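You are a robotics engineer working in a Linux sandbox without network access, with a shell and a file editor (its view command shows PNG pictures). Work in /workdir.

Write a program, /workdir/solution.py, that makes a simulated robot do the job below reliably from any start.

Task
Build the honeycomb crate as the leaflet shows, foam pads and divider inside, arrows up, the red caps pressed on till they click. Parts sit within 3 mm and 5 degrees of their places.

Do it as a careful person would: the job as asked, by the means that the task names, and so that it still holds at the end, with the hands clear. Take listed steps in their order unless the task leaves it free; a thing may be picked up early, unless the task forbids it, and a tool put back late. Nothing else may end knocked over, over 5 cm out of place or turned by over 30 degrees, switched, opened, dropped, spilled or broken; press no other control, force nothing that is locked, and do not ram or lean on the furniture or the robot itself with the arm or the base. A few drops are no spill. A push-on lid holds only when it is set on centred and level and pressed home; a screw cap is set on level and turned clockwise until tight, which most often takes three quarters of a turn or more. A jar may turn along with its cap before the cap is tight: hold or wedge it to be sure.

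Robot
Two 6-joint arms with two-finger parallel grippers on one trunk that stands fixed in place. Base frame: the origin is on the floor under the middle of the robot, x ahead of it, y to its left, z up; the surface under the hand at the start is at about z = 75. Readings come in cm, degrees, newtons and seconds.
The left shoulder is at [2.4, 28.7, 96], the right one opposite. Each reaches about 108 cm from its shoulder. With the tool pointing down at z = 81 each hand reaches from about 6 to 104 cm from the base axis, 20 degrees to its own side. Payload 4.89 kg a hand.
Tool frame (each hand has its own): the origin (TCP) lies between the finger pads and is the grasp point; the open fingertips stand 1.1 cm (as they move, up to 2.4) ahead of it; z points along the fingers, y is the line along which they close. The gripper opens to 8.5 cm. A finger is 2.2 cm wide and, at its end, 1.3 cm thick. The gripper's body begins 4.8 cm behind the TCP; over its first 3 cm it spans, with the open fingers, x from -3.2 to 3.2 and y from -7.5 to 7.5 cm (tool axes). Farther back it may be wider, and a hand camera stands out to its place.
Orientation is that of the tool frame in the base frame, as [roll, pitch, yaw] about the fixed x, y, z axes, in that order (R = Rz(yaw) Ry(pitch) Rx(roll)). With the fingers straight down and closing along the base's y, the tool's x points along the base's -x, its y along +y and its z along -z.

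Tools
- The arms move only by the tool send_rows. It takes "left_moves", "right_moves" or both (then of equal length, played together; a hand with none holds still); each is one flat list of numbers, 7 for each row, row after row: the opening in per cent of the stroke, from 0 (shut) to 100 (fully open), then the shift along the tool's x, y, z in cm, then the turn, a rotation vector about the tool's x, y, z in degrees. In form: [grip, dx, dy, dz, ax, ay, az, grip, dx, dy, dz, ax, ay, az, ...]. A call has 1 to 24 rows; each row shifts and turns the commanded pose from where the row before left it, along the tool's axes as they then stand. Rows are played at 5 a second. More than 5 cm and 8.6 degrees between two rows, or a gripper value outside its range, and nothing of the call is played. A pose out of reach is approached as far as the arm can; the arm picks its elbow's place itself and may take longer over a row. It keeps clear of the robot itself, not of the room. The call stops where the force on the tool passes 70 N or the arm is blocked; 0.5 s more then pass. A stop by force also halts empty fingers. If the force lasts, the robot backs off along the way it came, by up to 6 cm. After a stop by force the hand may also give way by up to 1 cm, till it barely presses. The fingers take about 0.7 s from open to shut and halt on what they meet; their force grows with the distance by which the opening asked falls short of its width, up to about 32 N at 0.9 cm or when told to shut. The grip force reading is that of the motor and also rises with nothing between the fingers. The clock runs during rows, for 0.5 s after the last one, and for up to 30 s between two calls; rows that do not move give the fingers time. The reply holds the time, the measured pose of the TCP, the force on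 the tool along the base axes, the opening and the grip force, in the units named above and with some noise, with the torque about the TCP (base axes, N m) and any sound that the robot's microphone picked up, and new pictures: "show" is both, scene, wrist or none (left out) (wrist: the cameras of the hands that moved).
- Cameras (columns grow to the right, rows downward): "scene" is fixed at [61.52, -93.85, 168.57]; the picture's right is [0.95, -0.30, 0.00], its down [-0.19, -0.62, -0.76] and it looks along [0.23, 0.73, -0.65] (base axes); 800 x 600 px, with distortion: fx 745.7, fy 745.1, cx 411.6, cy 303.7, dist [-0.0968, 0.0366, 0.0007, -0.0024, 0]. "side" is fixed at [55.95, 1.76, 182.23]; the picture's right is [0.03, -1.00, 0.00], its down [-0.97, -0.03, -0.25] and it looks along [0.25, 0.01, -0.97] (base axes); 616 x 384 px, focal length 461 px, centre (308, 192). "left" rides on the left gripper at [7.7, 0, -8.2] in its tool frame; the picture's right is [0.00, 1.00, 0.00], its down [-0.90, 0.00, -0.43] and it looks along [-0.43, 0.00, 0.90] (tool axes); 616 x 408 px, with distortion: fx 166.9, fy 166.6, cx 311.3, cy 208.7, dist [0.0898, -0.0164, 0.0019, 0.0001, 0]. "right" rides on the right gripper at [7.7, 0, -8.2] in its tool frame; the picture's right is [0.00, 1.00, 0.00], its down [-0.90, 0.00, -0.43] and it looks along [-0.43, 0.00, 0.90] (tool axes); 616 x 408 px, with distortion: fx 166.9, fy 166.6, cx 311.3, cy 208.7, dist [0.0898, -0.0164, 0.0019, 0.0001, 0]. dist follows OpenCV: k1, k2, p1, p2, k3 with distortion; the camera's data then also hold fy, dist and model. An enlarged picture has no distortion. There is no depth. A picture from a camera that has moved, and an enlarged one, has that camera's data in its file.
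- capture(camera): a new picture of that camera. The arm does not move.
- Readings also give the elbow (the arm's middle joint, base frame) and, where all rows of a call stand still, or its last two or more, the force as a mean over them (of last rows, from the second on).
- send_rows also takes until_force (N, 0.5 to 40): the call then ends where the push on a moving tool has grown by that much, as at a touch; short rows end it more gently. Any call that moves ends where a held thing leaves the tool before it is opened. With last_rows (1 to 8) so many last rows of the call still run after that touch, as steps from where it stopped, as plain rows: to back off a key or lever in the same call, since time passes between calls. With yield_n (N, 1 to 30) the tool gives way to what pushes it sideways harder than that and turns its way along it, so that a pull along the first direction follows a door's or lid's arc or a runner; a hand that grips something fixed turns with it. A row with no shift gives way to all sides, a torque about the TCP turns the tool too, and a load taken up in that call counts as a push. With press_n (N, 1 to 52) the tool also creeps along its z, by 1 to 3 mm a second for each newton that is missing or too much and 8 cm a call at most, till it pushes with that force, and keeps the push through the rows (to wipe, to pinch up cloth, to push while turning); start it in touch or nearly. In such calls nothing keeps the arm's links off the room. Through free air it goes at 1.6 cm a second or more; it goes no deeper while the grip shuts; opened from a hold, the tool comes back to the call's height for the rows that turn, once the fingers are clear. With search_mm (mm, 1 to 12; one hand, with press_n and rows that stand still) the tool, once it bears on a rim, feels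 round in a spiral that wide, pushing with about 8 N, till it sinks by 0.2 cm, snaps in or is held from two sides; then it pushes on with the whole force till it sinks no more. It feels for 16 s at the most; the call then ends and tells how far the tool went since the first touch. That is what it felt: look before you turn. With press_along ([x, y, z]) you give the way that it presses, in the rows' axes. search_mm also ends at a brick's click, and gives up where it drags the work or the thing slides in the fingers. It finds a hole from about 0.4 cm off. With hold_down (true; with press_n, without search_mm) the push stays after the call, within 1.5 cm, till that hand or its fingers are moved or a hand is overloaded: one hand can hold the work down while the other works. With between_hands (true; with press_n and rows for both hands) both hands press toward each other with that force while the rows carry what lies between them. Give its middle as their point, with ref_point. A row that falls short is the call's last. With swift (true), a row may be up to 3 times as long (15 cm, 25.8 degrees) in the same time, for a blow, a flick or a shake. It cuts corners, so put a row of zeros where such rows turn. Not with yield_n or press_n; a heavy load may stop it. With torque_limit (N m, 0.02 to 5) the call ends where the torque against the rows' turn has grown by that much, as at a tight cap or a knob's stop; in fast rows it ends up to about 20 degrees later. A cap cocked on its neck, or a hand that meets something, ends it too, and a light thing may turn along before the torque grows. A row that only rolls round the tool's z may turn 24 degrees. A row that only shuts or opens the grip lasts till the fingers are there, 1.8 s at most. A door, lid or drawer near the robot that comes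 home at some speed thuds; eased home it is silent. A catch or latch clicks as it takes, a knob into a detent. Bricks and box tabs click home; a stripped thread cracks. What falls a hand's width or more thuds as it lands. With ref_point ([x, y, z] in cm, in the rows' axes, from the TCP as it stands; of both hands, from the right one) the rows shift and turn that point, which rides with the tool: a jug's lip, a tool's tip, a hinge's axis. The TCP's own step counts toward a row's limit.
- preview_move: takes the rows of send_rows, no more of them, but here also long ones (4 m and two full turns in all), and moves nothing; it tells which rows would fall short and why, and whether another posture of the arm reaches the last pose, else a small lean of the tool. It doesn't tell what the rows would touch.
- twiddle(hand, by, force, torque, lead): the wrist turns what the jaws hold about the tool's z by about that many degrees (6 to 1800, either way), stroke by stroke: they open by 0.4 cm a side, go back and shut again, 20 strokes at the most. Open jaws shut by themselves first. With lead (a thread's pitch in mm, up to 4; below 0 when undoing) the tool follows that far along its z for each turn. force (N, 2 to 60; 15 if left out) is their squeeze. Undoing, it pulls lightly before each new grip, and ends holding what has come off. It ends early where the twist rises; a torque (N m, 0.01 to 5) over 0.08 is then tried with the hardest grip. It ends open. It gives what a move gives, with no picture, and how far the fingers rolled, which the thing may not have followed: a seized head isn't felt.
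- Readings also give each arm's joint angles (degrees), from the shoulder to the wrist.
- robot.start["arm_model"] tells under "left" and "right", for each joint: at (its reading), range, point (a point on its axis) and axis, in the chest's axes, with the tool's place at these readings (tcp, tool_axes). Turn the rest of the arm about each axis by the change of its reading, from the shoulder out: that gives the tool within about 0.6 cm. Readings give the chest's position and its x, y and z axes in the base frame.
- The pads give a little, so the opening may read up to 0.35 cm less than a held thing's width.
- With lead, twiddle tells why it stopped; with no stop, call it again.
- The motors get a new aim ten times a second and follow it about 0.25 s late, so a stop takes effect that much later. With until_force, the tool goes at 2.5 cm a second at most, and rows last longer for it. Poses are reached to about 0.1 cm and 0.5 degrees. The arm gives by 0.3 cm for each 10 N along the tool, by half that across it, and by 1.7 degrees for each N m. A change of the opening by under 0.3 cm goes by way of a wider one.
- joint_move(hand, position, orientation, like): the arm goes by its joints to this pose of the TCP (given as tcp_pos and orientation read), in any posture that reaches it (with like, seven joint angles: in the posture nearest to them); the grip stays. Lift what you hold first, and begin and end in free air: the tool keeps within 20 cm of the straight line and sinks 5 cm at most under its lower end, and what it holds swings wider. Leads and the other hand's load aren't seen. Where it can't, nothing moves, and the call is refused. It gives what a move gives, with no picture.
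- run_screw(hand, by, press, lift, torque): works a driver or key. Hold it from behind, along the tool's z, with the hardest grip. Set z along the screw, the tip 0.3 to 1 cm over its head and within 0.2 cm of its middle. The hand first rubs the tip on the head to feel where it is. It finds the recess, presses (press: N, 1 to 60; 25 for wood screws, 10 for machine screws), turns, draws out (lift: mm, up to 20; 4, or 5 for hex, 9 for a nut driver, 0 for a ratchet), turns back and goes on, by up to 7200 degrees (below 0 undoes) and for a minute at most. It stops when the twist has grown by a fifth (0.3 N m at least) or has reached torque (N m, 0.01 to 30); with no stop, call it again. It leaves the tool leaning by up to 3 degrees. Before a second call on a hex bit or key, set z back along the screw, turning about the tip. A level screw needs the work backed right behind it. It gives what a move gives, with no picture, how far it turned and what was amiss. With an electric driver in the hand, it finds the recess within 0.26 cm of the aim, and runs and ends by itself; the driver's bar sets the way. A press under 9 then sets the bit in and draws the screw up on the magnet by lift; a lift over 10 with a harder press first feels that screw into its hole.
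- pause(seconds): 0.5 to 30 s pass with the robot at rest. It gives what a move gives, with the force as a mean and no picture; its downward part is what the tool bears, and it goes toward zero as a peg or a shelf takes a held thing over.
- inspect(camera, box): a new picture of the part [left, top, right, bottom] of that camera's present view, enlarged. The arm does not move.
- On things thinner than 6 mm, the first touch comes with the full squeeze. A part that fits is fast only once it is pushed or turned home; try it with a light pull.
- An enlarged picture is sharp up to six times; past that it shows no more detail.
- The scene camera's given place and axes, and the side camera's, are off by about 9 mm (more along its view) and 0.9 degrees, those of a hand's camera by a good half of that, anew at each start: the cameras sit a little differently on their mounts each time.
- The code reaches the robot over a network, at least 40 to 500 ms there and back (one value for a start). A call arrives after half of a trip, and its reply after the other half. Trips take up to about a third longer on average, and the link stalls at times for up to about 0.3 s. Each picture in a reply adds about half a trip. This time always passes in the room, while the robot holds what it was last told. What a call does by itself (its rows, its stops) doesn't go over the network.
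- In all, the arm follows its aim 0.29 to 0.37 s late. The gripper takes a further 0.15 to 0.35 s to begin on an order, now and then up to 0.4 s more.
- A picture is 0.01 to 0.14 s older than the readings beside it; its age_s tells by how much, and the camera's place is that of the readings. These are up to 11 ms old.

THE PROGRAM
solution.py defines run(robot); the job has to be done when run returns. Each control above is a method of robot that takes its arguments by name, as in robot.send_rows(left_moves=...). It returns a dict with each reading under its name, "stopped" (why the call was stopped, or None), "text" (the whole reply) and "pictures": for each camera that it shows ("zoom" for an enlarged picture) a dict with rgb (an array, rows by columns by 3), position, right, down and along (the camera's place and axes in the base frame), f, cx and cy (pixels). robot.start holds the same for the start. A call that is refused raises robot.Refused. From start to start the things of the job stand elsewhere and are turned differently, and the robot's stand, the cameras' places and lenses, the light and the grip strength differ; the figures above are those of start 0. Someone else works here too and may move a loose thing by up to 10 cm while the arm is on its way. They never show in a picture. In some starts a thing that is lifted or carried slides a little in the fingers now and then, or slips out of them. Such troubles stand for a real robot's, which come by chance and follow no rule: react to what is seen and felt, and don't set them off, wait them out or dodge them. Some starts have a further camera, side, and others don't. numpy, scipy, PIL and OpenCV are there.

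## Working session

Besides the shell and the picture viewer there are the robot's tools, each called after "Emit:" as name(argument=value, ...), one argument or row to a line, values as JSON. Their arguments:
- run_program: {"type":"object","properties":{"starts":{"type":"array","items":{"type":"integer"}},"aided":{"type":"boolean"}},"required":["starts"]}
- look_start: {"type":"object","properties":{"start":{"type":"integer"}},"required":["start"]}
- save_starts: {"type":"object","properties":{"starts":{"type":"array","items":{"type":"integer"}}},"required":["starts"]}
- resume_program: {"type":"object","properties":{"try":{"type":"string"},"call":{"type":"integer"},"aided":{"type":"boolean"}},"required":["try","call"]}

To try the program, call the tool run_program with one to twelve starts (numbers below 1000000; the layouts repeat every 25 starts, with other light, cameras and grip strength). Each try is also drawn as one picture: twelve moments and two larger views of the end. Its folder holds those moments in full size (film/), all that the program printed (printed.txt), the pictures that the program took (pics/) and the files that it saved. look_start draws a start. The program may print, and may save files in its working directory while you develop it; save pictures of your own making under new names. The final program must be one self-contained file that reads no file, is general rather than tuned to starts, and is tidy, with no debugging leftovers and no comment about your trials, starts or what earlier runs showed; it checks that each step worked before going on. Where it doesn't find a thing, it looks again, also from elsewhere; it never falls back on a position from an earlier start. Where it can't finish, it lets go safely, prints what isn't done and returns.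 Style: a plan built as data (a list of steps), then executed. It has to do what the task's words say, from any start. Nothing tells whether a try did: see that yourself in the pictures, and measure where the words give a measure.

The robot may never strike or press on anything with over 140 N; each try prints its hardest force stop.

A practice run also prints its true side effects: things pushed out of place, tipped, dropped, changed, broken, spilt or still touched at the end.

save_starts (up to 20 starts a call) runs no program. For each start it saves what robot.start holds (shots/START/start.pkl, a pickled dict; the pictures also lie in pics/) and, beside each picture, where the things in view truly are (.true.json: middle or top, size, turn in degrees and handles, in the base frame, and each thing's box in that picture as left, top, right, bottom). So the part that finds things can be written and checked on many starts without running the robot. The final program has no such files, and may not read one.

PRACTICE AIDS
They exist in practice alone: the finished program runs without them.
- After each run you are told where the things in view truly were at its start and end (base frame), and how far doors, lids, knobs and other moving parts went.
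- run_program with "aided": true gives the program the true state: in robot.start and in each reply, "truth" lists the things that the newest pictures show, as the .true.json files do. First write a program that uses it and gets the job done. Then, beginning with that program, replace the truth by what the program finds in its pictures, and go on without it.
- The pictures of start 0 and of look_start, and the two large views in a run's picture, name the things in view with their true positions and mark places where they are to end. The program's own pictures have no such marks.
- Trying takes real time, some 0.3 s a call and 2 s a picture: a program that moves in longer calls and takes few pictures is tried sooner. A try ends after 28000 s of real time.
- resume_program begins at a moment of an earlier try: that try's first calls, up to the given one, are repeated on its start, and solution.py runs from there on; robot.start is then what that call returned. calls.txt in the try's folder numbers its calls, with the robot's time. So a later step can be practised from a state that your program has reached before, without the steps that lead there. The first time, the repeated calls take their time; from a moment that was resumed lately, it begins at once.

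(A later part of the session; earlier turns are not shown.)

```bash
cd /workdir; cat src/c_vision.py src/d_hands.py
```

```text
# ---------------------------------------------------------------- pictures

DIRECTIONS = 8              # edges are sorted by so many directions
COARSE = 4                  # pixels to a cell of the map of what is in the way


@dataclass
class Camera:
    """A hand camera: how it sits on its mount, and the colour that it gives to grey."""
    error: np.ndarray = field(default_factory=lambda: np.zeros(6))
    balance: np.ndarray = field(default_factory=lambda: np.ones(3, np.float32))

    def adapt(self, rgb):
        pixels = rgb.reshape(-1, 3).astype(np.float32)
        high, low = pixels.max(1), pixels.min(1)
        grey = np.median(pixels[(high > 50) & (high < 235) & (low > 0.68 * high)], axis=0)
        self.balance = grey.mean() / grey


class View:
    """An undistorted picture, with the pose of the hand that took it."""

    def __init__(self, picture, camera, tool, body):
        self.camera, self.tool, self.body = camera, tool, body
        self.rgb = picture['rgb'].astype(np.float32) * camera.balance / 255
        self.focal, self.centre = float(picture['f']), (float(picture['cx']), float(picture['cy']))
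        self.size = self.rgb.shape[1::-1]
        self.colours, self.distances = {}, {}

    @property
    def pose(self):
        return self.tool @ CAMERA @ twist(self.camera.error)

    def project(self, points, pose=None):
        local = apply(inv(self.pose if pose is None else pose), points)
        return local[:, :2] / np.maximum(local[:, 2:], 0.1) * self.focal + self.centre

    @cached_property
    def tones(self):
        return cv2.GaussianBlur(self.rgb, (0, 0), 0.8)

    @cached_property
    def slopes(self):
        eased = np.sqrt(self.tones + 0.01)
        return [cv2.Sobel(eased, cv2.CV_32F, *order) / 8 for order in ((1, 0), (0, 1))]

    @cached_property
    def faint(self):
        """The weakest slope that counts as an edge rather than as grain."""
        return max(0.004, 3.5 * float(np.percentile(np.hypot(*self.slopes).mean(2), 30)))

    def colour(self, name):
        if name not in self.colours:
            smooth = cv2.GaussianBlur(self.rgb, (0, 0), 1.0)
            hue, strength, value = cv2.split(cv2.cvtColor(smooth, cv2.COLOR_RGB2HSV))
            self.colours[name] = {
                'card': (hue > 13) & (hue < 56) & (strength > 0.3),
                'red': ((hue < 13) | (hue > 335)) & (strength > 0.4) & (value > 0.08),
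                'blue': (hue > 195) & (hue < 270) & (strength > 0.22),
                'pale': (strength < 0.55) & (value > 0.12)}[name]
        return self.colours[name]

    def edge_distances(self, colour):
        """For each direction, how far each pixel is from an edge that borders on the colour."""
        if colour not in self.distances:
            dx, dy = self.slopes
            channel = (dx ** 2 + dy ** 2).argmax(2)[..., None]
            dx, dy = (np.take_along_axis(d, channel, 2)[..., 0] for d in (dx, dy))
            scale = 100 / self.faint
            edges = cv2.Canny((dx * scale).astype(np.int16), (dy * scale).astype(np.int16),
                              100, 180, L2gradient=True) > 0
            edges &= cv2.dilate(self.colour(colour).astype(np.uint8), np.ones((7, 7))) > 0
            direction = np.arctan2(dx, -dy) * DIRECTIONS / math.pi
            maps = []
            for index in range(DIRECTIONS):
                off = np.abs((direction - index + DIRECTIONS / 2) % DIRECTIONS - DIRECTIONS / 2)
                maps.append(cv2.distanceTransform((~(edges & (off < 1))).astype(np.uint8),
                                                  cv2.DIST_L2, 5))
            self.distances[colour] = np.array(maps).clip(max=1000)
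        return self.distances[colour]

    def free_depth(self, others):
        """How far the camera sees, pixel by pixel, before the robot or the other boxes."""
        columns, rows = (math.ceil(length / COARSE) for length in self.size)
        pixels = (np.mgrid[:rows, :columns].reshape(2, -1).T[:, ::-1] + 0.5) * COARSE
        rays = np.c_[(pixels - self.centre) / self.focal, np.ones(len(pixels))]
        boxes = Boxes.join([self.body, *others]).at(inv(self.pose))
        depth = boxes.first_hits(np.zeros(3), rays).clip(max=1e4).reshape(rows, columns)
        depth = cv2.erode(depth.astype(np.float32), np.ones((3, 3)))
        depth = depth.repeat(COARSE, 0).repeat(COARSE, 1)[:self.size[1], :self.size[0]]
        return np.pad(depth[4:-4, 4:-4], 4, constant_values=-1)

    def nearest_edges(self, pixels, normals, reach):
        """The offset along each normal of the likeliest edge within reach, or nan."""
        steps = np.arange(-reach - 2, reach + 2.1, 0.5)
        profile = 0
        for aside in (-2, -1, 0, 1, 2):
            start = pixels + aside * normals[:, ::-1] * (1, -1)
            spots = (start[:, None] + normals[:, None] * steps[:, None]).astype(np.float32)
            profile = profile + cv2.remap(self.tones, spots, None, cv2.INTER_LINEAR,
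                                          borderMode=cv2.BORDER_REPLICATE) / 5
        slope = gaussian_filter1d(profile, 1.0, axis=1, order=1) ** 2
        slope = np.sqrt((slope / (profile.mean(1, keepdims=True) + 0.01)).mean(2))
        before, here, after = slope[:, :-2], slope[:, 1:-1], slope[:, 2:]
        peak = (here >= before) & (here > after) & (here > 0.6 * self.faint)
        peak &= np.abs(steps[1:-1]) <= reach
        merit = peak * np.sqrt(here) * np.exp(-(steps[1:-1] / reach) ** 2)
        best = np.arange(len(pixels)), merit.argmax(1)
        bend = np.minimum(before[best] - 2 * here[best] + after[best], -1e-9)
        offset = steps[1:-1][best[1]] + 0.25 * (before[best] - after[best]) / bend
        return np.where(peak[best], offset, np.nan)


# ---------------------------------------------------------------- fitting shapes to pictures

@dataclass
class Fit:
    shape: Shape
    pose: np.ndarray
    count: int              # points on edges that are in view
    edges: float            # share of these that the pictures show
    colour: float           # share of the surface in view that has the right colour

    def merit(self):
        return self.count * (self.edges - 0.55 + 0.3 * (self.colour - 0.7))

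    def beats(self, other, margin):
        return self.merit() - other.merit() > margin * (self.count + other.count) / 2

    @property
    def good(self):
        return self.edges > 0.55 and self.colour > 0.45

    @property
    def likely(self):
        return self.good and self.edges > self.shape.proof[0] - 0.14

    @property
    def sure(self):
        return self.edges > self.shape.proof[0] and self.colour > self.shape.proof[1]


class Matcher:
    """Compares poses of one shape with some views, in which the other boxes may hide it."""

    def __init__(self, shape, views, others=()):
        self.shape, self.views = shape, views
        self.depths = [view.free_depth(others) for view in views]

    @staticmethod
    def turned(local, vectors):
        rows = local[:, :3, :3].swapaxes(0, 1).reshape(-1, 3)
        return (rows @ vectors.T.astype(np.float32)).reshape(3, len(local), len(vectors))

    def sight(self, view, free, local, points):
        """Pixel numbers, rays and visibility of the points, for each pose in the camera's frame."""
        x, y, z = self.turned(local, points) + local[:, :3, 3].T[..., None]
        depth = np.maximum(z, 1)
        x, y = x / depth, y / depth
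        u, v = ((slope * view.focal + (centre + 0.5)).clip(0, size - 1).astype(np.int32)
                for slope, centre, size in zip((x, y), view.centre, view.size))
        pixel = v * view.size[0] + u
        return pixel, (x, y, depth), (z > 1) & (depth < free.take(pixel) + 0.5)

    @staticmethod
    def facing(local, points, normals, margin=0.0):
        eyes = -np.einsum('nji,nj->ni', local[:, :3, :3], local[:, :3, 3])
        return eyes @ normals.T.astype(np.float32) > np.float32((points * normals).sum(1) + margin)

    def contours(self, local, some):
        shape = self.shape
        margin = 0.2 * np.linalg.norm(local[:, :3, 3], axis=1)[:, None] * shape.drawn[some]
        left = self.facing(local, shape.points[some], shape.left[some], margin)
        right = self.facing(local, shape.points[some], shape.right[some], margin)
        return (left ^ right) | (left & right & shape.sharp[some])

    def colour_share(self, poses):
        shape, right, count = self.shape, 0.0, 2.0
        for view, free in zip(self.views, self.depths):
            local = (inv(view.pose) @ poses).astype(np.float32)
            for colour, points, normals in shape.coats:
                pixel, _, seen = self.sight(view, free, local, points)
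                seen &= self.facing(local, points, normals)
                right = right + (seen & view.colour(colour).take(pixel)).sum(1)
                count = count + seen.sum(1)
            if shape.halo is not None:
                blue = view.tones[..., 2]
                own = (seen * blue.take(pixel)).sum(1) / (seen.sum(1) + 1e-6)
                pixel, _, seen = self.sight(view, free, local, shape.halo)
                seen &= own[:, None] > 0
                right = right + (seen & (blue.take(pixel) < 0.85 * own[:, None])).sum(1)
                count = count + seen.sum(1)
        return right / count

    def contrast(self, pose):
        """How much darker the shape's marks are, at this pose, than the points beside them."""
        dark, light, normals = self.shape.marks
        ratios = []
        for view, free in zip(self.views, self.depths):
            local = (inv(view.pose) @ pose)[None].astype(np.float32)
            (a, _, seen), (b, _, also) = (self.sight(view, free, local, at) for at in (dark, light))
            seen &= also & self.facing(local, dark, normals, 0.25 * np.linalg.norm(local[0, :3, 3]))
            red = view.tones[..., 0] + 0.02
            ratios += list(np.log(red.take(b[seen]) / red.take(a[seen])))
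        return sum(ratios) / (len(ratios) + 2)

    def right_way(self, fit, doubt=0.0):
        """The fit, turned over if the marks speak for that; in doubt a part stands upright."""
        if self.shape.marks is None:
            return fit
        other = self.shape.tipped(fit.pose, 180)
        evidence = self.contrast(other) - self.contrast(fit.pose) - 0.2 * fit.pose[2, 2]
        return self.judge(other) if evidence > doubt else fit

    def edge_share(self, poses, tolerance, some):
        shape, near, count = self.shape, 0.0, 1e-6
        for view, free in zip(self.views, self.depths):
            local = (inv(view.pose) @ poses).astype(np.float32)
            pixel, (x, y, z), seen = self.sight(view, free, local, shape.points[some])
            contour = self.contours(local, some)
            seen &= contour
            dx, dy, dz = self.turned(local, shape.along[some])
            direction = np.rint(np.arctan2(dy - y * dz, dx - x * dz) * (DIRECTIONS / math.pi))
            layer = direction.astype(np.int32) & (DIRECTIONS - 1)
            off = view.edge_distances(shape.colour).take(layer * free.size + pixel)
            near = near + (seen / (1 + (off / (1 + float(tolerance) * view.focal / z)) ** 2)).sum(1)
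            count = count + 0.15 * contour.sum(1) + 0.85 * seen.sum(1)
        return near / count

    def rate(self, poses, tolerance, some=slice(400)):
        batches = np.array_split(poses, 1 + len(poses) // 300)
        return np.concatenate([self.edge_share(batch, tolerance, some)
                               + 0.5 * self.colour_share(batch) for batch in batches])

    def search(self, pose, pivot, spread, tries=1500):
        """The best rated pose within the spread of shifts and turns about the pivot frame."""
        spread = np.asarray(spread, float)
        grain = np.r_[1, 1, 1, np.full(3, 57 / self.shape.radius)] * (spread > 0)
        free = spread > 0
        first = np.clip((np.prod(spread[free] / grain[free]) / tries) ** (1 / free.sum()), 0.08, 1)

        def poses(steps):
            return pivot @ twist(steps) @ inv(pivot) @ pose

        flock = RANDOM.uniform(-1, 1, (tries, 6)) * spread
        flock[:tries // 5] *= RANDOM.uniform(0, 0.3, (tries // 5, 1))
        for tolerance in np.geomspace(first, 0.03, 7):
            order = np.argsort(-self.rate(poses(flock), tolerance))
            flock = flock[order[:40]]
            a, b, c = (flock[RANDOM.integers(len(flock), size=240)] for _ in range(3))
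            jitter = RANDOM.normal(size=a.shape) * RANDOM.uniform(0, 1, (240, 1)) * tolerance
            young = a + RANDOM.uniform(0, 0.7, (240, 1)) * (b - c) + jitter * grain
            flock = np.r_[flock, young.clip(-spread, spread)]
        return poses(flock[0])

    def matches(self, view, free, pose, reach):
        """The shape's points in view, the edges found for them and the normals of these."""
        shape = self.shape
        local = (inv(view.pose) @ pose)[None].astype(np.float32)
        seen = self.sight(view, free, local, shape.points)[2][0] & self.contours(local, ...)[0]
        seen[seen] = ~shape.hides(inv(local[0])[:3, 3], shape.points[seen])
        points = shape.points[seen]
        pixels = view.project(apply(pose, points))
        along = view.project(apply(pose, points + 0.05 * shape.along[seen])) - pixels
        normals = unit(along)[:, ::-1] * (1, -1)
        offsets = view.nearest_edges(pixels, normals, reach) if len(points) else np.zeros(0)
        found = np.isfinite(offsets)
        edges = pixels + normals * offsets[:, None]
        return points[found], edges[found], normals[found], len(points)

    def all_matches(self, pose, reach):
        return [self.matches(view, free, pose, reach)
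                for view, free in zip(self.views, self.depths)]

    def misfit(self, matches, pose, cameras=None):
        cameras = cameras or [view.pose for view in self.views]
        return np.concatenate([((view.project(apply(pose, points), camera) - edges) * normals
                                ).sum(1) for view, camera, (points, edges, normals, _)
                               in zip(self.views, cameras, matches)])

    def polish(self, pose, pivot, spread):
        """Moves the pose onto the nearest edges, to a fraction of a pixel."""
        spread = np.asarray(spread, float)
        basis = np.diag(spread)[spread > 0]

        def moved(amounts):
            return pivot @ twist(amounts @ basis) @ inv(pivot) @ pose

        amounts = np.zeros(len(basis))
        for reach in (4, 3, 2):
            matches = self.all_matches(moved(amounts), reach)
            amounts = least_squares(lambda a: np.r_[self.misfit(matches, moved(a)), a], amounts,
                                    loss='cauchy', f_scale=reach / 3, max_nfev=8).x
        return self.judge(moved(amounts))

    def judge(self, pose):
        matches = self.all_matches(pose, 2)
        close = np.abs(self.misfit(matches, pose)) < 1.6
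        count = 4 + sum(match[3] for match in matches)
        return Fit(self.shape, pose, count, close.sum() / count,
                   float(self.colour_share(pose[None])[0]))

    def fit(self, pose, spread, pivot=None, tries=1500):
        """The pose near the given one that the views show; by default it turns on the spot."""
        if pivot is None:
            pivot = shift(*apply(pose, self.shape.middle))
        return self.polish(self.search(pose, pivot, spread, tries), pivot, spread)

    def shortlist(self, seeds, tolerance, count):
        """The most promising of many poses, the best first."""
        share = np.concatenate([self.colour_share(batch)
                                for batch in np.array_split(seeds, 1 + len(seeds) // 1000)])
        seeds = seeds[np.argsort(-share)[:min(30000, (share > 0.45).sum())]]
        return seeds[np.argsort(-self.rate(seeds, tolerance, slice(120)))[:count]]

    def breed(self, seeds):
        """Lets each of many rough poses climb toward a better one; the best come first."""
        grain = np.r_[1, 1, 1, np.full(3, 57 / self.shape.radius)]
        middle = shift(*self.shape.middle)
        for tolerance in (0.7, 0.55, 0.4, 0.3, 0.22, 0.16) if len(seeds) else ():
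            steps = RANDOM.normal(size=(len(seeds), 12, 6)) * grain * tolerance
            steps[:, 0] = 0
            young = seeds[:, None] @ middle @ twist(steps) @ inv(middle)
            rates = self.rate(young.reshape(-1, 4, 4), tolerance, slice(160)).reshape(-1, 12)
            order = np.argsort(-rates.max(1))[:max(100, len(seeds) // 2)]
            seeds = young[order, rates.argmax(1)[order]]
        return seeds

    def discover(self, seeds, spread, count):
        """Fits from the first seeds that lie well apart and from look-alikes, the best first."""
        fits = []
        while len(seeds) and len(fits) < count:
            fits.append(self.fit(seeds[0], spread, tries=500))
            apart = self.shape.distances(seeds, seeds[0]) > max(spread[:2])
            seeds = seeds[apart & (self.shape.distances(seeds, fits[-1].pose) > 1.2)]
        best = max(fits, key=Fit.merit, default=None)
        if best and best.good:
            fits += self.look_alikes(best.pose)
        return sorted(map(self.right_way, fits), key=Fit.merit, reverse=True)

    def look_alikes(self, pose):
        """Fits of the poses that share most of their edges with the given one."""
        shape = self.shape
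        if shape is POST:
            return [self.fit(other, (0.4, 0.4, 0, 0, 0, 6), pose, 300)
                    for other in pose @ spun(4)[1:]]
        return [self.fit(pose, (5, 0.2, 0, 0, 0, 2), pose, 500)] if shape in (PAD, *BOARDS) else []


def calibrate(camera, views, base):
    """Finds how the camera sits on its hand from views of the base; returns the base's fit."""
    matchers = [Matcher(BASE, [view]) for view in views]
    fits = [matcher.fit(base, (2.5, 2.5, 2.5, 0, 0, 3), tries=3000) for matcher in matchers]
    fits = [matcher.polish(fit.pose, base, (1, 1, 1, 1, 1, 1))
            for matcher, fit in zip(matchers, fits)]
    matches = [matcher.all_matches(fit.pose, 2)[0] for matcher, fit in zip(matchers, fits)]
    together = Matcher(BASE, views)

    def placed(values):
        return base @ twist([*values[6:9], 0, 0, values[9]])

    def misfit(values):
        cameras = [view.tool @ CAMERA @ twist(values[:6]) for view in views]
        return np.r_[together.misfit(matches, placed(values), cameras), 0.2 * values[:6]]

    values = np.r_[camera.error, np.zeros(4)]
    for reach in (6, 3, 2, 2):
        values = least_squares(misfit, values, loss='cauchy', f_scale=reach / 2).x
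        camera.error = values[:6]
        together = Matcher(BASE, views)
        matches = together.all_matches(placed(values), max(2, reach / 2))
    return together.judge(placed(values))


# ---------------------------------------------------------------- the hands

WIDE = 8.5                  # the gripper's full opening
NARROWEST = 22.0            # an enlarged picture takes in at least this much of the scene


@dataclass(eq=False)
class Thing:
    shape: Shape
    pose: np.ndarray        # where it is, or was last known to be
    home: np.ndarray        # where it was at the start
    state: str = 'loose'    # loose, held, lost or built
    place: np.ndarray = None    # on the base, once it has been chosen for one
    pushes: int = 0         # how often it has been pressed or shoved since it was set down
    fast: bool = False      # it has clicked, or has been felt to be home

    @property
    def boxes(self):
        return self.shape.solids.at(self.pose)

    @property
    def middle(self):
        return apply(self.pose, self.shape.middle)


@dataclass
class Load:
    """A thing in the fingers, and its pose in the tool's frame."""
    thing: Thing
    hold: np.ndarray
    width: float            # between the fingers
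    release: float          # their opening as they let go


class Link:
    """The line to the robot: keeps the last readings and what was heard."""

    def __init__(self, robot):
        self.robot, self.readings, self.clicks = robot, robot.start, 0

    def play(self, side, rows, **guards):
        moves = {f'{side}_moves': [float(value) for row in rows for value in row]}
        self.readings = self.robot.send_rows(**moves, **guards)
        sounds = [line for line in self.readings['text'].splitlines() if line.startswith('heard')]
        self.clicks += any(word in line for line in sounds for word in ('snap', 'click'))
        return self.readings['stopped']


class Hand:
    """One arm: what it can reach, the room that it takes, and its moves."""

    def __init__(self, link, side):
        self.link, self.side, self.sign = link, side, 1 if side == 'left' else -1
        self.camera, self.lens, self.load = Camera(), link.readings['pictures'][side], None
        self.camera.adapt(self.lens['rgb'])
        self.aim, self.grip = self.pose, min(self.opening, WIDE)
        model = link.readings['arm_model'][side]
        points, axes = np.array(model['point']), unit(np.array(model['axis']))
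        self.shoulder = points[0] + link.readings['chest position']
        self.upper_arm = np.linalg.norm(np.cross(points[3] - points[1], axes[1]))
        self.forearm = np.linalg.norm(np.cross(points[4] - points[3], axes[1]))
        self.offset = (points[5] - points[0]) @ axes[1]
        self.wrist = abs((points[6] - points[5]) @ axes[5])
        self.length = abs((model['tcp'] - points[5]) @ axes[6])

    @property
    def pose(self):
        pose = shift(*self.link.readings[f'{self.side}_tcp_pos'])
        angles = self.link.readings[f'{self.side}_orientation']
        pose[:3, :3] = Rotation.from_euler('xyz', angles, degrees=True).as_matrix()
        return pose

    @property
    def opening(self):
        return self.link.readings[f'{self.side}_width']

    @property
    def force(self):
        return np.array(self.link.readings[f'{self.side}_ft_force'])

    def knuckles(self, poses):
        """The frames where the first two wrist axes cross: x along the second, y the first."""
        wrist = poses[:, :3, 3] - self.length * poses[:, :3, 2]
        x, y, _ = (wrist - self.shoulder).T
        bearing = np.arctan2(y, x) - np.arcsin(self.offset / np.maximum(np.hypot(x, y), 20))
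        across = np.c_[-np.sin(bearing), np.cos(bearing), 0 * x]
        out = unit(np.cross(poses[:, :3, 2], across))
        frames = np.tile(np.eye(4), (len(poses), 1, 1))
        frames[:, :3] = np.stack([out, across, np.cross(out, across), wrist - self.wrist * out], 2)
        return frames

    def rolls(self, poses):
        out = self.knuckles(poses)[:, :3, 0]
        return np.degrees(np.arctan2((poses[:, :3, 1] * out).sum(1),
                                     -(poses[:, :3, 0] * out).sum(1)))

    def slack(self, poses):
        """How much reach is left at each pose; negative where the arm cannot take it."""
        knuckles = self.knuckles(poses)
        span = np.linalg.norm(np.cross(knuckles[:, :3, 3] - self.shoulder, knuckles[:, :3, 1]),
                              axis=1)
        sideways = np.abs((poses[:, :3, 2] * knuckles[:, :3, 1]).sum(1))
        return np.min([self.upper_arm + self.forearm - 0.5 - span, span - 25,
                       0.3 * (169 - np.abs(self.rolls(poses))), 20 * (0.87 - sideways)], axis=0)

    def body(self, poses, opening):
        """The boxes of the gripper, the wrist and the forearm at each pose."""
        knuckles = self.knuckles(poses)
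        across = knuckles[:, :3, 1]
        joint = knuckles[:, :3, 3] - self.offset * across
        span = np.linalg.norm(joint - self.shoulder, axis=1, keepdims=True)
        back = (self.shoulder - joint) / span
        cosine = ((span ** 2 + self.forearm ** 2 - self.upper_arm ** 2)
                  / (2 * span * self.forearm)).clip(-1, 1)
        to_elbow = cosine * back + np.sqrt(1 - cosine ** 2) * np.cross(across, back)
        forearms = knuckles.copy()
        forearms[:, :3] = np.stack([to_elbow, across, np.cross(to_elbow, across), joint], 2)
        housings = Boxes.spanning((-6, 10, -4, 4, -4, 4), (-4, 4, 0, 19 * self.sign, -4, 4))
        return Boxes.join([gripper_boxes(opening).at(poses), housings.at(knuckles),
                           Boxes.spanning((0, self.forearm + 5, -5, 5, -5, 5)).at(forearms)])

    def boxes_at(self, pose, opening):
        body = self.body(pose[None], opening)
        return Boxes(body.frames[0], body.half)

    @property
    def boxes(self):
        return self.boxes_at(self.pose, self.opening)

    def play(self, rows, **guards):
        """Plays the rows; tells whether they were cut short. Notices a load that is lost."""
        stopped = None
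        for first in range(0, len(rows), 24):
            stopped = self.link.play(self.side, rows[first:first + 24], **guards)
            if stopped:
                self.aim = self.pose
                break
        if self.load and (self.opening < 0.6 * self.load.width or 'left the' in (stopped or '')):
            thing = self.load.thing
            thing.state, thing.pose, self.load = 'lost', self.pose @ self.load.hold, None
            raise Trouble(f'the {thing.shape.name} slipped out of the fingers')
        return bool(stopped)

    def move(self, *waypoints, step=3.0, **guards):
        """Goes straight from waypoint to waypoint; tells whether the move was cut short."""
        self.aim[:3, 3] = self.pose[:3, 3]
        grip, rows = min(100, 100 * self.grip / WIDE), []
        for waypoint in waypoints:
            rows += [[grip, 0, 0, 0, 0, 0, 0]] if rows else []
            for pose in between(self.aim, waypoint, step, 7.0):
                change, self.aim = inv(self.aim) @ pose, pose
                rows.append([grip, *change[:3, 3], *rotation_vector(change)])
        return self.play(rows, **guards)

    def feel(self, *waypoints, force=6):
        """A slow move that ends at a touch; tells whether it did."""
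        return self.move(*waypoints, step=0.5, until_force=force)

    def settle(self, goal, point=(0, 0, 0)):
        """Creeps on till the given point of the tool is where the goal puts it."""
        for _ in range(5):
            error = apply(goal, point) - apply(self.pose, point)
            if (np.abs(error) < (0.07, 0.07, 0.12)).all():
                break
            nudged = goal.copy()
            nudged[:3, 3] = self.pose[:3, 3] + error
            if self.feel(nudged):
                break

    def set_grip(self, opening):
        self.grip = opening
        self.play([[min(100, 100 * opening / WIDE), 0, 0, 0, 0, 0, 0]])

    def picture(self, points, body):
        """An enlarged view of the points, or of all that the camera sees if there are none."""
        size = np.array(self.lens['rgb'].shape[1::-1])
        low, high = np.zeros(2), size
        local = apply(inv(self.pose @ CAMERA @ twist(self.camera.error)), points)
        local = local[local[:, 2] > 1]
        if len(local):
            slopes = (local[:, :2] / local[:, 2:]).clip(-2, 2)
            squared = (slopes ** 2).sum(1, keepdims=True).clip(max=4)
            k1, k2 = self.lens['dist'][:2]
            pixels = slopes * (1 + k1 * squared + k2 * squared ** 2) * self.lens['f']
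            pixels += self.lens['cx'], self.lens['cy']
            least = size / size[0] * NARROWEST * self.lens['f'] / local[:, 2].mean()
            span = np.minimum(np.maximum(np.ptp(pixels, axis=0) + 12, least), size)
            low = ((pixels.min(0) + pixels.max(0) - span) / 2).clip(0, size - span)
            high = low + span
        reply = self.link.robot.inspect(camera=self.side, box=[int(v) for v in (*low, *high)])
        return View(reply['pictures']['zoom'], self.camera, self.pose, body)
```

```bash
cd /workdir; cat src/e_grips.py src/f_cell.py
```

```text
# ---------------------------------------------------------------- ways to hold the parts

@dataclass
class Grips:
    """Ways to hold a kind of part across one of its widths."""
    width: float            # between the fingers
    opening: float          # of the fingers around it
    release: float          # of the fingers as they let go
    tools: np.ndarray       # the tool's poses in the part's frame
    costs: np.ndarray       # how poor each of them is


def grips(shape, width, opening, sites, sides=(0, 180), tilts=range(-20, 61, 5), release=None):
    """Each site is a frame to close on, how far the fingertips pass it, and a cost."""
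    fan = twist([[0, 0, 0, 0, 180 - tilt, 0] for tilt in tilts])
    tools = np.concatenate([site @ turn(z=side) @ fan @ shift(z=depth - fingertip(width))
                            for site, depth, _ in sites for side in sides])
    costs = np.repeat([cost for _, _, cost in sites], len(sides) * len(fan))
    fits = gripper_boxes(opening).at(tools).gaps(shape.solids) > 0.1
    return Grips(width, opening, release or opening, tools[fits], costs[fits])


def pad_grips():
    sites = [(shift(x, 0, z) @ turn(x=roll), 0, 0.1 * abs(x) + 0.05 * abs(roll) + z)
             for x in (0, 2.5, -2.5, 5, -5) for z in (1.0, 1.2, 1.4)
             for roll in (0, 6, -6, 12, -12)]
    return [grips(PAD, 4.8, 6.6, sites, tilts=range(-25, 46, 5), release=5.5)]


def post_grips():
    """Across two of its flat sides, or, for one that lies on its flanges, across their tips."""
    square_on = [(turn(z=side) @ shift(0, 0.55, z), depth, 0.15 * (8.2 - z) + 1.8 - depth)
                 for side in (0, -90)
                 for z, depth in ((8.2, 1.8), (7.0, 1.8), (5.5, 1.8), (8.2, 0.5), (5.5, 0.5))]
    diagonal = [(turn(z=-45) @ shift(0, 0.88, z) @ turn(z=90), 0.6, 2.0) for z in (8.2, 6, 4)]
    return [grips(POST, 3.1, 4.8, square_on, tilts=range(-130, 131, 5)),
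            grips(POST, 4.15, 5.8, diagonal, tilts=range(-130, 131, 10))]


def board_grips(shape):
    """At the upper edge, or, to turn the board over, at any other."""
    length, _, height = shape.size
    upper = [(shift(x, 0, height - depth), 0, 0.15 * abs(x) + 0.8 * (2.8 - depth))
             for x in (0, 1.2, -1.2, 2.4, -2.4, 3.6, -3.6, 5, -5)
             for depth in (2.8, 2.4, 2.0, 1.6, 1.2)]
    others = [(shift(z=height / 2) @ turn(y=angle) @ shift(share * along, 0, out / 2 - depth),
               0, 2 + 0.8 * (2.4 - depth))
              for angle, along, out in ((90, height, length), (-90, height, length),
                                        (180, length, height), (0, length, height))
              for share in (0, 0.2, -0.2, 0.4, -0.4) for depth in (2.4, 1.3)]
    return [grips(shape, 1.0, 2.0, upper),
            grips(shape, 1.0, 2.4, others, tilts=range(-70, 71, 10), release=2.0)]


def lid_grips():
    sites = [(shift(x, 0, z), 0, 0.25 * abs(x) + 0.5 * z)
             for x in (0, 2, -2, 4, -4) for z in (2.1, 2.6)]
    return [grips(LID, 4.0, 6.2, sites)]


def cap_grips():
    """From above, or, for one that has fallen over, from any side."""
    above = [(shift(z=1.0), depth, 2 * (0.7 - depth))
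             for depth in (0.7, 0.55, 0.4, 0.25, 0.1, -0.05)]
    aslant = [(shift(z=z), depth, 2.5 - depth + abs(z - 0.9))
              for z in (0.6, 0.9, 1.25) for depth in (0.8, 0.4, 0.1)]
    tilts = [sign * tilt for sign in (1, -1) for tilt in range(30, 180, 8)]
    return [grips(CAP, 2.8, 4.6, above, range(0, 360, 15), range(-10, 51, 5)),
            grips(CAP, 2.8, 4.6, aslant, range(0, 360, 30), tilts)]


GRIPS = {PAD: pad_grips(), POST: post_grips(), LID: lid_grips(), CAP: cap_grips(),
         **{shape: board_grips(shape) for shape in BOARDS}}


def raised(tools, heights):
    """The tool poses moved in the most upward way in which the fingers slide off a part."""
    closing, ahead = tools[..., :3, 1], tools[..., :3, 2]
    way = unit(UP - closing * closing[..., 2:] - ahead * np.abs(closing[..., 2:]))
    tools = tools.copy()
    tools[..., :3, 3] += way * np.asarray(heights)[..., None]
    return tools


def hovering(tool, thing):
    """The tool's pose raised till the fingertips are clear of the part."""
    tools = raised(np.tile(tool, (30, 1, 1)), np.arange(30) / 2)
    tips = Boxes.spanning((-1.1, 1.1, -1, 1, -2, 2.4)).at(tools)
    return tools[np.argmax(np.r_[tips.gaps(thing.boxes)[:-1] > 1.9, True])]


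def viewpoint(point, azimuth, tilt, distance, above=18):
    """The tool pose whose camera has the point that many degrees above its axis."""
    tool = leaning(azimuth, tilt)
    return shift(*(point - apply(tool @ CAMERA @ turn(x=above), (0, 0, distance)))) @ tool


# ---------------------------------------------------------------- the work cell: ways and looks

BENCH_GUESS = 75.0
TALLEST = 14.0              # no part on the bench stands higher
ROOM_ON_THE_LEFT = 53.0     # from the base to the room's wall
ROOM_BEHIND = 28.0          # from the base to where the leaflets may stand


def around(point, radius, height=0.0):
    """Points that outline a round region."""
    return np.array(barrel((radius, -height / 2), (radius, height / 2), sides=8)) + point


class Passage:
    """The room that one hand has for a move, with or without a load."""

    def __init__(self, hand, obstacles, openings, load=None):
        self.hand, self.obstacles, self.openings, self.load = hand, obstacles, set(openings), load
        self.least_slack = min(-0.4, hand.slack(hand.pose[None])[0] - 0.4)

    def gaps(self, poses):
        """The distance from all obstacles at each pose; far below zero out of reach."""
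        bodies = [self.hand.body(poses, opening) for opening in self.openings]
        if self.load:
            bodies.append(self.load.thing.shape.solids.at(poses @ self.load.hold))
        gaps = np.min([body.gaps(self.obstacles) for body in bodies], axis=0)
        return np.where(self.hand.slack(poses) > self.least_slack, gaps, -99.0)

    def least_gap(self, waypoints):
        legs = [between(a, b, 1.5, 4.0) for a, b in zip(waypoints, waypoints[1:])]
        poses = np.concatenate([waypoints[:1], *legs])
        return self.gaps(poses).min() if self.hand.slack(poses).min() > self.least_slack else -99.0

    def freed(self, pose):
        """The pose lifted till the load is out of its guides."""
        poses = lifted(np.arange(3, 14, 0.5)) @ pose
        return poses[np.argmax(self.gaps(poses) > 0.6)]

    def column(self, pose):
        """Poses above one, drawn back where reach runs out, to which the way is straight."""
        heights = np.arange(0, 30, 1.5)
        poses = lifted(heights) @ pose
        lack = (0.8 - self.hand.slack(poses)).clip(0, 8)
        back = unit((self.hand.shoulder - pose[:3, 3]) * (1, 1, 0))
        poses[:, :3, 3] += np.outer((1.2 * (lack - min(lack[0], 0.5))).clip(0, heights), back)
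        gaps = self.gaps(poses)
        tight = np.clip(gaps[0] - 0.3, -50, 0.2)
        passable = np.cumprod(gaps >= tight).astype(bool)
        for index in np.nonzero(passable & (lack > 0))[0]:
            passable[index] = self.least_gap([pose, poses[index]]) >= tight
        return [(end, gap) for end, gap in zip(poses[passable], gaps[passable]) if gap > 0.4]

    def exits(self, pose):
        """Roomier poses in any direction from a tight one, to which the way is no tighter."""
        steps = RANDOM.uniform((-8, -8, 1, -12, -12, -15), (4, 8, 9, 12, 12, 15), (200, 6))
        poses = shift(*pose[:3, 3]) @ twist(steps) @ shift(*-pose[:3, 3]) @ pose
        gaps, tight = self.gaps(poses), np.clip(self.gaps(pose[None])[0] - 0.1, -50, 0.2)
        ends = [poses[index] for index in np.argsort(-gaps)[:20] if gaps[index] > 0.6]
        return [end for end in ends if self.least_gap([pose, end]) >= tight]

    def crossing(self, a, b):
        """The straight way between two poses, on which the wrist does not wind past its stop."""
        middle = midway(a, b)
        first, half, last = self.hand.rolls(np.array([a, middle, b]))
        return [a, b] if abs(first - last) < 160 else [
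            a, middle @ turn(z=(first + last) / 2 - half), b]

    def detour(self, a, b):
        middle = (a[:3, 3] + b[:3, 3]) / 2 + RANDOM.uniform((-22, -12, -3), (3, 12, 14))
        azimuth = heading(middle - self.hand.shoulder) + RANDOM.uniform(-60, 60)
        return [a, shift(*middle) @ leaning(azimuth, RANDOM.uniform(0, 35)), b]

    def route(self, start, goal):
        """Waypoints that lead up and over to above the goal: low, short and well clear of all."""
        wanted = 2.2 + (0.12 * self.load.thing.shape.radius if self.load else 0)

        def cost(waypoints, gap):
            points = np.array(waypoints)[:, :3, 3]
            length = np.linalg.norm(np.diff(points, axis=0), axis=1).sum()
            return length + 2 * points[:, 2].mean() + 15 * max(0, wanted - gap)

        pairs = [([a, b], min(gap_a, gap_b)) for (a, gap_a), (b, gap_b)
                 in itertools.product(self.column(start), self.column(goal))]
        pairs.sort(key=lambda pair: cost(*pair))
        best, lowest = None, np.inf
        for ends, gap in pairs:
            if cost(ends, gap) >= lowest:
                break
            waypoints = self.crossing(*ends)
            gap = self.least_gap(waypoints)
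            if gap > 0.4 and cost(ends, gap) < lowest:
                best, lowest = waypoints, cost(ends, gap)
        for index in RANDOM.integers(len(pairs), size=150) if pairs and best is None else ():
            waypoints = self.detour(*pairs[index][0])
            gap = self.least_gap(waypoints)
            if gap > 0.4 and cost(waypoints, gap) < lowest:
                best, lowest = waypoints, cost(waypoints, gap)
        if best is None:
            raise Trouble(f'there is no free way for the {self.hand.side} hand')
        return best


class Cell:
    """What is known of the bench, and how the hands get about over it and look at it."""

    def __init__(self, robot):
        self.link = Link(robot)
        self.hands = [Hand(self.link, side) for side in ('left', 'right')]
        self.base, self.things, self.fixtures = None, [], []
        self.bench = BENCH_GUESS

    def other(self, hand):
        return self.hands[hand is self.hands[0]]

    def nearer_hand(self, point):
        return min(self.hands, key=lambda hand: np.linalg.norm(hand.shoulder - point))

    def solids(self, *without):
        things = [thing for thing in [self.base, *self.things] if thing and thing not in without]
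        return self.fixtures + [thing.boxes for thing in things
                                if thing.state in ('loose', 'built')]

    def level(self, point):
        """The height of the highest known thing around a point."""
        corners = Boxes.join(self.solids()).corners().reshape(-1, 3)
        return corners[(np.abs(corners - point)[:, :2] < 14).all(1), 2].max(initial=self.bench)

    def floor_under(self, point):
        depth = Boxes.join(self.solids()).first_hits(point, -UP[None])[0]
        return max(self.bench, point[2] - depth)

    def room(self):
        """The bench, the wall, and all space that a part not yet found may take."""
        lost = [thing for thing in self.things if thing.state == 'lost']
        charted = self.fixtures and not lost
        spans = [(30, 200, -150, 150, 0, self.bench + (0 if charted else TALLEST))]
        for thing in lost:
            x, y, z = thing.middle
            top = min(z + thing.shape.size[2] / 2, self.level(thing.middle) + 2 * thing.shape.radius)
            spans += [(x - 12, x + 12, y - 12, y + 12, 0, min(top, self.bench + 22))]
        if self.base:
            spans += [(-50, 200, self.base.pose[1, 3] + ROOM_ON_THE_LEFT, 150, 0, 200)]
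        return Boxes.spanning(*spans)

    @property
    def leaflets(self):
        foot = shift(self.base.pose[0, 3] + ROOM_BEHIND, self.base.pose[1, 3], self.bench)
        return Boxes.spanning((0, 30, -90, 28, 0, 40)).at(foot @ turn(y=20))

    def passage(self, hand, *openings):
        obstacles = Boxes.join([self.room(), self.other(hand).boxes, *self.solids()])
        return Passage(hand, obstacles, [round(hand.opening, 1), *openings], hand.load)

    def prospect(self, hand, thing, openings, load=None):
        """The room that a hand will have to work on a thing, while the other hand watches."""
        watcher = self.other(hand)
        obstacles = [self.room(), watcher.boxes_at(self.lookout(watcher), WIDE)]
        return Passage(hand, Boxes.join(obstacles + self.solids(thing)), openings, load)

    def over_base(self, point):
        return (np.abs(apply(inv(self.base.pose), point)[:2]) < BASE.size[:2] / 2).all()

    def travel(self, hand, goal, opening=WIDE):
        """Takes the hand to a pose; empty fingers take the opening on the way."""
        opening = hand.grip if hand.load else opening
        if max(difference(hand.pose, goal)) < 0.7 and hand.grip == opening:
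            return
        passage = self.passage(hand, *[] if hand.load else [opening])
        if not passage.column(hand.pose):
            hand.feel(*self.passage(hand).exits(hand.pose)[:1], force=10)
        waypoints = passage.route(hand.pose, goal)
        hand.grip = opening
        if hand.move(*waypoints):
            raise Trouble(f'the {hand.side} hand was stopped on its way')
        if difference(waypoints[-1], goal)[0] > 0.1 and hand.feel(goal, force=10):
            hand.feel(shift(z=1.5) @ hand.pose, force=20)

    def park(self, hand):
        self.travel(hand, shift(52, 32 * hand.sign, self.bench + 33) @ leaning(0, 0))

    def lookout(self, hand):
        """A pose well back on the hand's own side, with its camera on the crate."""
        crate = apply(self.base.home, (0, 0, WALL_HEIGHT))
        return viewpoint(crate, -45 * hand.sign, 35, 46, above=3)

    def watch(self, hand):
        self.travel(hand, self.lookout(hand))

    def picture(self, hand, points):
        return hand.picture(points, Boxes.join([arm.boxes for arm in self.hands]))

    def look(self, point, radius, count, *without):
        """Views of a region from sides that differ as much as reach and the way of sight allow."""
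        hand = self.nearer_hand(point)
        self.watch(self.other(hand))
        near = max(19.0, 1.6 * radius)
        poses = np.array([viewpoint(point, azimuth, tilt, distance)
                          for azimuth in range(-120, 121, 20) for tilt in (0, 12, 24, 36, 46)
                          for distance in (near, near + 6, near + 13)])
        room = self.passage(hand, WIDE).gaps(poses), hand.body(poses, WIDE).gaps(self.leaflets)
        poses = poses[np.min([*room, hand.slack(poses)], axis=0) > 2.5]
        eyes = (poses @ CAMERA)[:, :3, 3]
        rays = unit(eyes - point)
        spots = around(point + UP, radius / 2)[::2]
        solids = Boxes.join(self.solids(*without))
        merit = np.array([(solids.first_hits(eye, spots - eye) > 1).mean() for eye in eyes])
        merit += rays[:, 2] - 0.012 * np.linalg.norm(eyes - point, axis=1)
        merit += RANDOM.uniform(0, 0.05, len(eyes))
        novelty, views = np.full(len(eyes), 0.55), []
        region = around(point, radius, min(radius, 12))
        for _ in range(min(count + 3, len(poses))):
            best = np.argmax(merit + novelty)
            novelty = np.minimum(novelty, np.linalg.norm(rays - rays[best], axis=1))
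            merit[best] = -9
            try:
                self.travel(hand, poses[best])
            except Trouble:
                continue
            views.append(self.picture(hand, region))
            if len(views) == count:
                break
        return views if len(views) > 1 else views + [self.picture(arm, region) for arm in self.hands]


# ---------------------------------------------------------------- finding the parts

STATIONS = [(10, 30), (17, 3), (-2, -28), (13, -27), (22, 30), (0, 22), (6, -20), (5, -38)]


def resting(shape, centre, extent, floor, step):
    """Poses of a shape that stands on the floor, on a grid around the centre."""
    xs, ys = (np.arange(-half, half + step, step) for half in extent)
    count = 1 if shape is CAP else round(6.3 * shape.radius / shape.turns / step / 1.3)
    count = 12 if shape is POST else count
    yaws = np.arange(count) * 360 / shape.turns / count
    x, y, yaw = (grid.ravel() for grid in np.meshgrid(xs + centre[0], ys + centre[1], yaws))
    return twist(np.c_[x, y, 0 * x + floor, 0 * x, 0 * x, yaw]).astype(np.float32)


class Finder(Cell):
    """Finds the base and the parts, at the start and whenever one has gone astray."""

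    def find_base(self):
        """Finds the base, and calibrates both cameras on it."""
        for hand in self.hands:
            self.park(hand)
        for ahead, aside, hand in itertools.product((72, 55), (8, 30), self.hands):
            spot = np.array([ahead, aside * hand.sign, self.bench])
            self.travel(hand, viewpoint(spot, 0, 12, 40))
            view = self.picture(hand, np.zeros((0, 3)))
            seeds = resting(BASE, spot, (25, 40), self.bench + DECK_HEIGHT, 1.5)
            matcher = Matcher(BASE, [view])
            fits = matcher.discover(matcher.shortlist(seeds, 0.7, 500), (2, 2, 2, 0, 0, 8), 4)
            if fits and fits[0].sure:
                break
            self.park(hand)
        else:
            raise Trouble('the base is not to be seen')
        found = [fits[0].pose @ turn(z=180 * (fits[0].pose[1, 0] < 0))]
        for hand in (hand, self.other(hand)):
            found.append(self.calibrate_on(hand, found[-1]))
            self.park(hand)
        if difference(*found[1:])[0] > 0.3:
            raise Trouble('the two cameras do not agree on where the base is')
        pose = midway(*found[1:])
        self.base, self.bench = Thing(BASE, pose, pose, 'built'), pose[2, 3] - DECK_HEIGHT

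    def calibrate_on(self, hand, base):
        stations = [(0, 25, 24, 20, 0), (-75, 28, 24, 20, 9), (-95, 0, 24, 20, -9),
                    (-30, -12, 27, 20, 0), (0, 3, 22, 30, 12), (75, 0, 24, 20, 0),
                    (60, 18, 25, 20, -8), (-45, 35, 50, -5, 0)]
        deck = apply(base, block(-14, 14, -10.7, 10.7, -1, 1))
        views = []
        for azimuth, tilt, distance, above, aside in stations:
            pose = viewpoint(base[:3, 3], azimuth * hand.sign, tilt, distance, above)
            try:
                self.travel(hand, pose @ shift(y=aside * hand.sign))
            except Trouble:
                continue
            views.append(self.picture(hand, deck))
        fit = calibrate(hand.camera, views, base) if len(views) > 4 else None
        if not fit or fit.edges < 0.7:
            raise Trouble(f'the {hand.side} camera cannot be calibrated on the base')
        return fit.pose

    def vacant(self, shape, poses):
        """At which of the poses the shape would not take the room of a known part."""
        known = [thing.shape.core.at(thing.pose) for thing in [self.base, *self.things]
                 if thing.state in ('loose', 'built')]
        return shape.core.at(poses).gaps(Boxes.join(known), far=0.0) > -0.4

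    def spot(self, shape, views, centre):
        """Yields fits of parts of a shape, not yet known, that stand upright around the centre."""
        held_up = shape is POST or shape in BOARDS
        step = {LID: 1.5, PAD: 1.2, POST: 0.9}.get(shape, 0.7)
        spread = (step * 1.3, step * 1.3, 0, 0, 0, {CAP: 0, POST: 25}.get(shape, 8))
        seeds = resting(shape, centre, (17, 15), self.bench + held_up * HOLDER_HEIGHT, step)
        seeds = Matcher(shape, views, self.solids()).shortlist(seeds, step / 2, 4000)
        while len(seeds):
            matcher = Matcher(shape, views, self.solids())
            seeds = matcher.shortlist(seeds[self.vacant(shape, seeds)], step / 2, 4000)
            fits = [fit for fit in matcher.discover(seeds, spread, 4)
                    if fit.good and self.vacant(shape, fit.pose)[0]]
            if not fits:
                return
            yield fits[0]

    def stations(self):
        """Points to look at, which together cover the bench on both sides of the base."""
        return [self.base.pose[:3, 3] + (x, y, 2 - DECK_HEIGHT) for x, y in STATIONS]

    def could_rest(self, fit):
        """Whether a part would stay as the fit has it: lying on the bench, or touching another."""
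        shape = fit.shape
        points = apply(fit.pose, shape.vertices)
        floor = min(points[:, 2].min(), self.bench + HOLDER_HEIGHT)
        feet = points[points[:, 2] < max(floor, self.bench) + 0.4] - apply(fit.pose, shape.middle)
        lies = ((feet @ spun(8)[:, :3, 0].T).max(0, initial=-1) > 0).all()
        return lies or shape.solids.at(fit.pose).gaps(Boxes.join(self.solids()))[0] < 0.3

    def credit(self, fit):
        return fit.merit() - 0.2 * fit.count * (not self.could_rest(fit))

    def laid_flat(self, shape, pose):
        """The pose tipped onto the nearest of the part's sides, on whatever is below it."""
        middle, axis = apply(pose, shape.middle), pose[:3, np.abs(pose[2, :3]).argmax()]
        tipping = unit(np.cross(axis, UP * axis[2])) * math.degrees(math.acos(min(1, abs(axis[2]))))
        pose = shift(*middle) @ turn(*tipping) @ shift(*-middle) @ pose
        return shift(z=self.floor_under(middle) - apply(pose, shape.vertices)[:, 2].min()) @ pose

    def scrutinise(self, fit):
        """The fit again, from closer views of its own."""
        shape = fit.shape
        views = self.look(apply(fit.pose, shape.middle), shape.radius + 3, 3)
        matcher = Matcher(shape, views, self.solids())
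        swing = min(30, 50 / shape.radius)
        free = matcher.fit(fit.pose, (0.8, 0.8, 0.8, swing, swing, swing), tries=3000)
        flat = matcher.fit(self.laid_flat(shape, free.pose), (1.2, 1.2, 0, 0, 0, swing))
        level = matcher.fit(fit.pose, (0.8, 0.8, 0, 0, 0, swing / 2))
        doubts = (flat, 0), (level, 0.05 * (tilt_of(fit.pose) > 0.1)), (free, 0.05)
        fit, _ = max(doubts, key=lambda pair: self.credit(pair[0]) - pair[1] * pair[0].count)
        return matcher.right_way(max([fit, *matcher.look_alikes(fit.pose)], key=Fit.merit))

    def find_parts(self, needed):
        """Looks over the bench till all the needed parts are found."""
        def missing(shape):
            return needed.count(shape) - sum(thing.shape is shape for thing in self.things)

        for point in self.stations() * 2:
            if not any(map(missing, needed)):
                break
            views = self.look(point, 18, 4)
            for shape in (LID, PAD, CAP, POST, LONG_WALL, DIVIDER, SHORT_WALL):
                if shape is SHORT_WALL and missing(LONG_WALL) + missing(DIVIDER):
                    continue
                for fit in itertools.islice(self.spot(shape, views, point), missing(shape)):
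                    if fit.likely and (not fit.sure or fit.pose[2, 2] < 0):
                        fit = self.scrutinise(fit)
                    if not (fit.sure and self.vacant(shape, fit.pose)[0]):
                        break
                    self.things.append(Thing(shape, fit.pose, shape.upright(fit.pose)))
        lacking = sorted({shape.name for shape in needed if missing(shape)})
        if lacking:
            raise Trouble(f'not found on the bench: {", ".join(lacking)}')
        self.add_fixtures()

    def add_fixtures(self):
        """Notes the holder and the rack, which lie under the posts and the boards."""
        for thing in self.things:
            if thing.shape is POST:
                spans = (-3, 3, -3, 3, -HOLDER_HEIGHT, 0), (-0.5, 0.5, -0.5, 0.5, 0, PEG_HEIGHT)
            elif thing.shape in BOARDS:
                spans = [(-11, 11, -2, 2, -HOLDER_HEIGHT, 0)]
                spans += [(-9, 9, 0.7 * side, 1.2 * side, 0, RAIL_HEIGHT) for side in (1, -1)]
            else:
                continue
            self.fixtures.append(Boxes.spanning(*spans).at(thing.home))

    def strewn(self, shape, centre, count):
        """Random poses in which a part may have come down on what stands around the centre."""
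        cells = np.mgrid[-80:80, -80:80].reshape(2, -1).T * 0.5
        eye = np.r_[centre[:2], 1e4]
        rays = np.c_[cells, np.full(len(cells), self.bench - eye[2])]
        depth = Boxes.join(self.solids()).first_hits(eye, rays).clip(max=1)
        relief = (eye[2] + depth * rays[:, 2]).reshape(160, 160).astype(np.float32)
        sides = twist([[0, 0, 0, x, y, 0] for x, y in
                       ((0, 0), (0, 0), (180, 0), (90, 0), (-90, 0), (0, 90), (0, -90))])
        points = np.r_[shape.points[:50], shape.coats[0][1][:24]] - shape.middle
        batches = []
        for _ in range(count // 10000):
            tilt = unit(RANDOM.normal(size=(10000, 2))) * 60 * RANDOM.uniform(size=(10000, 1)) ** 2
            spot = RANDOM.uniform(-1, 1, (10000, 6)) * (17, 17, 0, 0, 0, 180)
            poses = twist(spot) @ twist(np.pad(tilt, ((0, 0), (3, 1))))
            poses = (poses @ sides[RANDOM.integers(len(sides), size=10000)]).astype(np.float32)
            x, y, z = Matcher.turned(poses, points) + poses[:, :3, 3].T[..., None]
            lifts = np.sort(relief[(2 * x + 80).astype(int), (2 * y + 80).astype(int)] - z)
            poses[:, 2, 3] = lifts[np.arange(10000), -RANDOM.choice((1, 2, 6), 10000)]
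            batches.append(shift(*centre[:2]) @ poses @ shift(*-shape.middle))
        return np.concatenate(batches).astype(np.float32)

    def trace(self, shape, views, centre, hints):
        """The fit of a part, not yet known, that lies in any way around the centre; or None."""
        matcher = Matcher(shape, views, self.solids())
        swing = min(30, 70 / shape.radius)
        fits = [matcher.fit(hint, (1, 1, 1, swing, swing, swing)) for hint in hints]
        if not any(fit.sure and self.could_rest(fit) and self.vacant(shape, fit.pose)[0]
                   for fit in fits):
            seeds = matcher.shortlist(self.strewn(shape, centre, 300000), 0.7, 3000)
            seeds = matcher.breed(seeds[self.vacant(shape, seeds)])
            fits += matcher.discover(seeds, (1, 1, 1, swing, swing, swing), 6)
            fits += itertools.islice(self.spot(shape, views, centre), 1)
        fits = [fit for fit in fits if fit.good and self.vacant(shape, fit.pose)[0]]
        return max(fits, key=self.credit, default=None)

    def audit(self, views):
        """Notes which of the loose parts in view are no longer where they were."""
        for thing in self.things:
            matcher = thing.state == 'loose' and Matcher(thing.shape, views, self.solids(thing))
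            fit = matcher and matcher.judge(thing.pose)
            if fit and fit.count > 150 and fit.edges < 0.5:
                if matcher.fit(thing.pose, (0.4, 0.4, 0.2, 2, 2, 2)).edges < 0.55:
                    thing.state = 'lost'

    def relocate(self, thing):
        """Looks for a part that has been moved or dropped, first where it was last."""
        shape, last = thing.shape, thing.middle
        last[2] = self.floor_under(last + 40 * UP) + 2
        hints = [thing.pose] + ([] if thing.place is None else [self.base.pose @ thing.place])
        stations = sorted(self.stations(), key=lambda point: np.linalg.norm(point - last))
        for point in [last, *stations[:5]]:
            views = self.look(point, 16, 4)
            fit = self.trace(shape, views, point, hints)
            fit = fit and fit.likely and self.scrutinise(fit)
            if fit and fit.sure and self.vacant(shape, fit.pose)[0]:
                thing.pose = shape.upright(fit.pose) if shape in (PAD, DIVIDER) else fit.pose
                thing.state = 'loose'
                return self.audit(views)
        raise Trouble(f'the {shape.name} is not to be found', 4)
```

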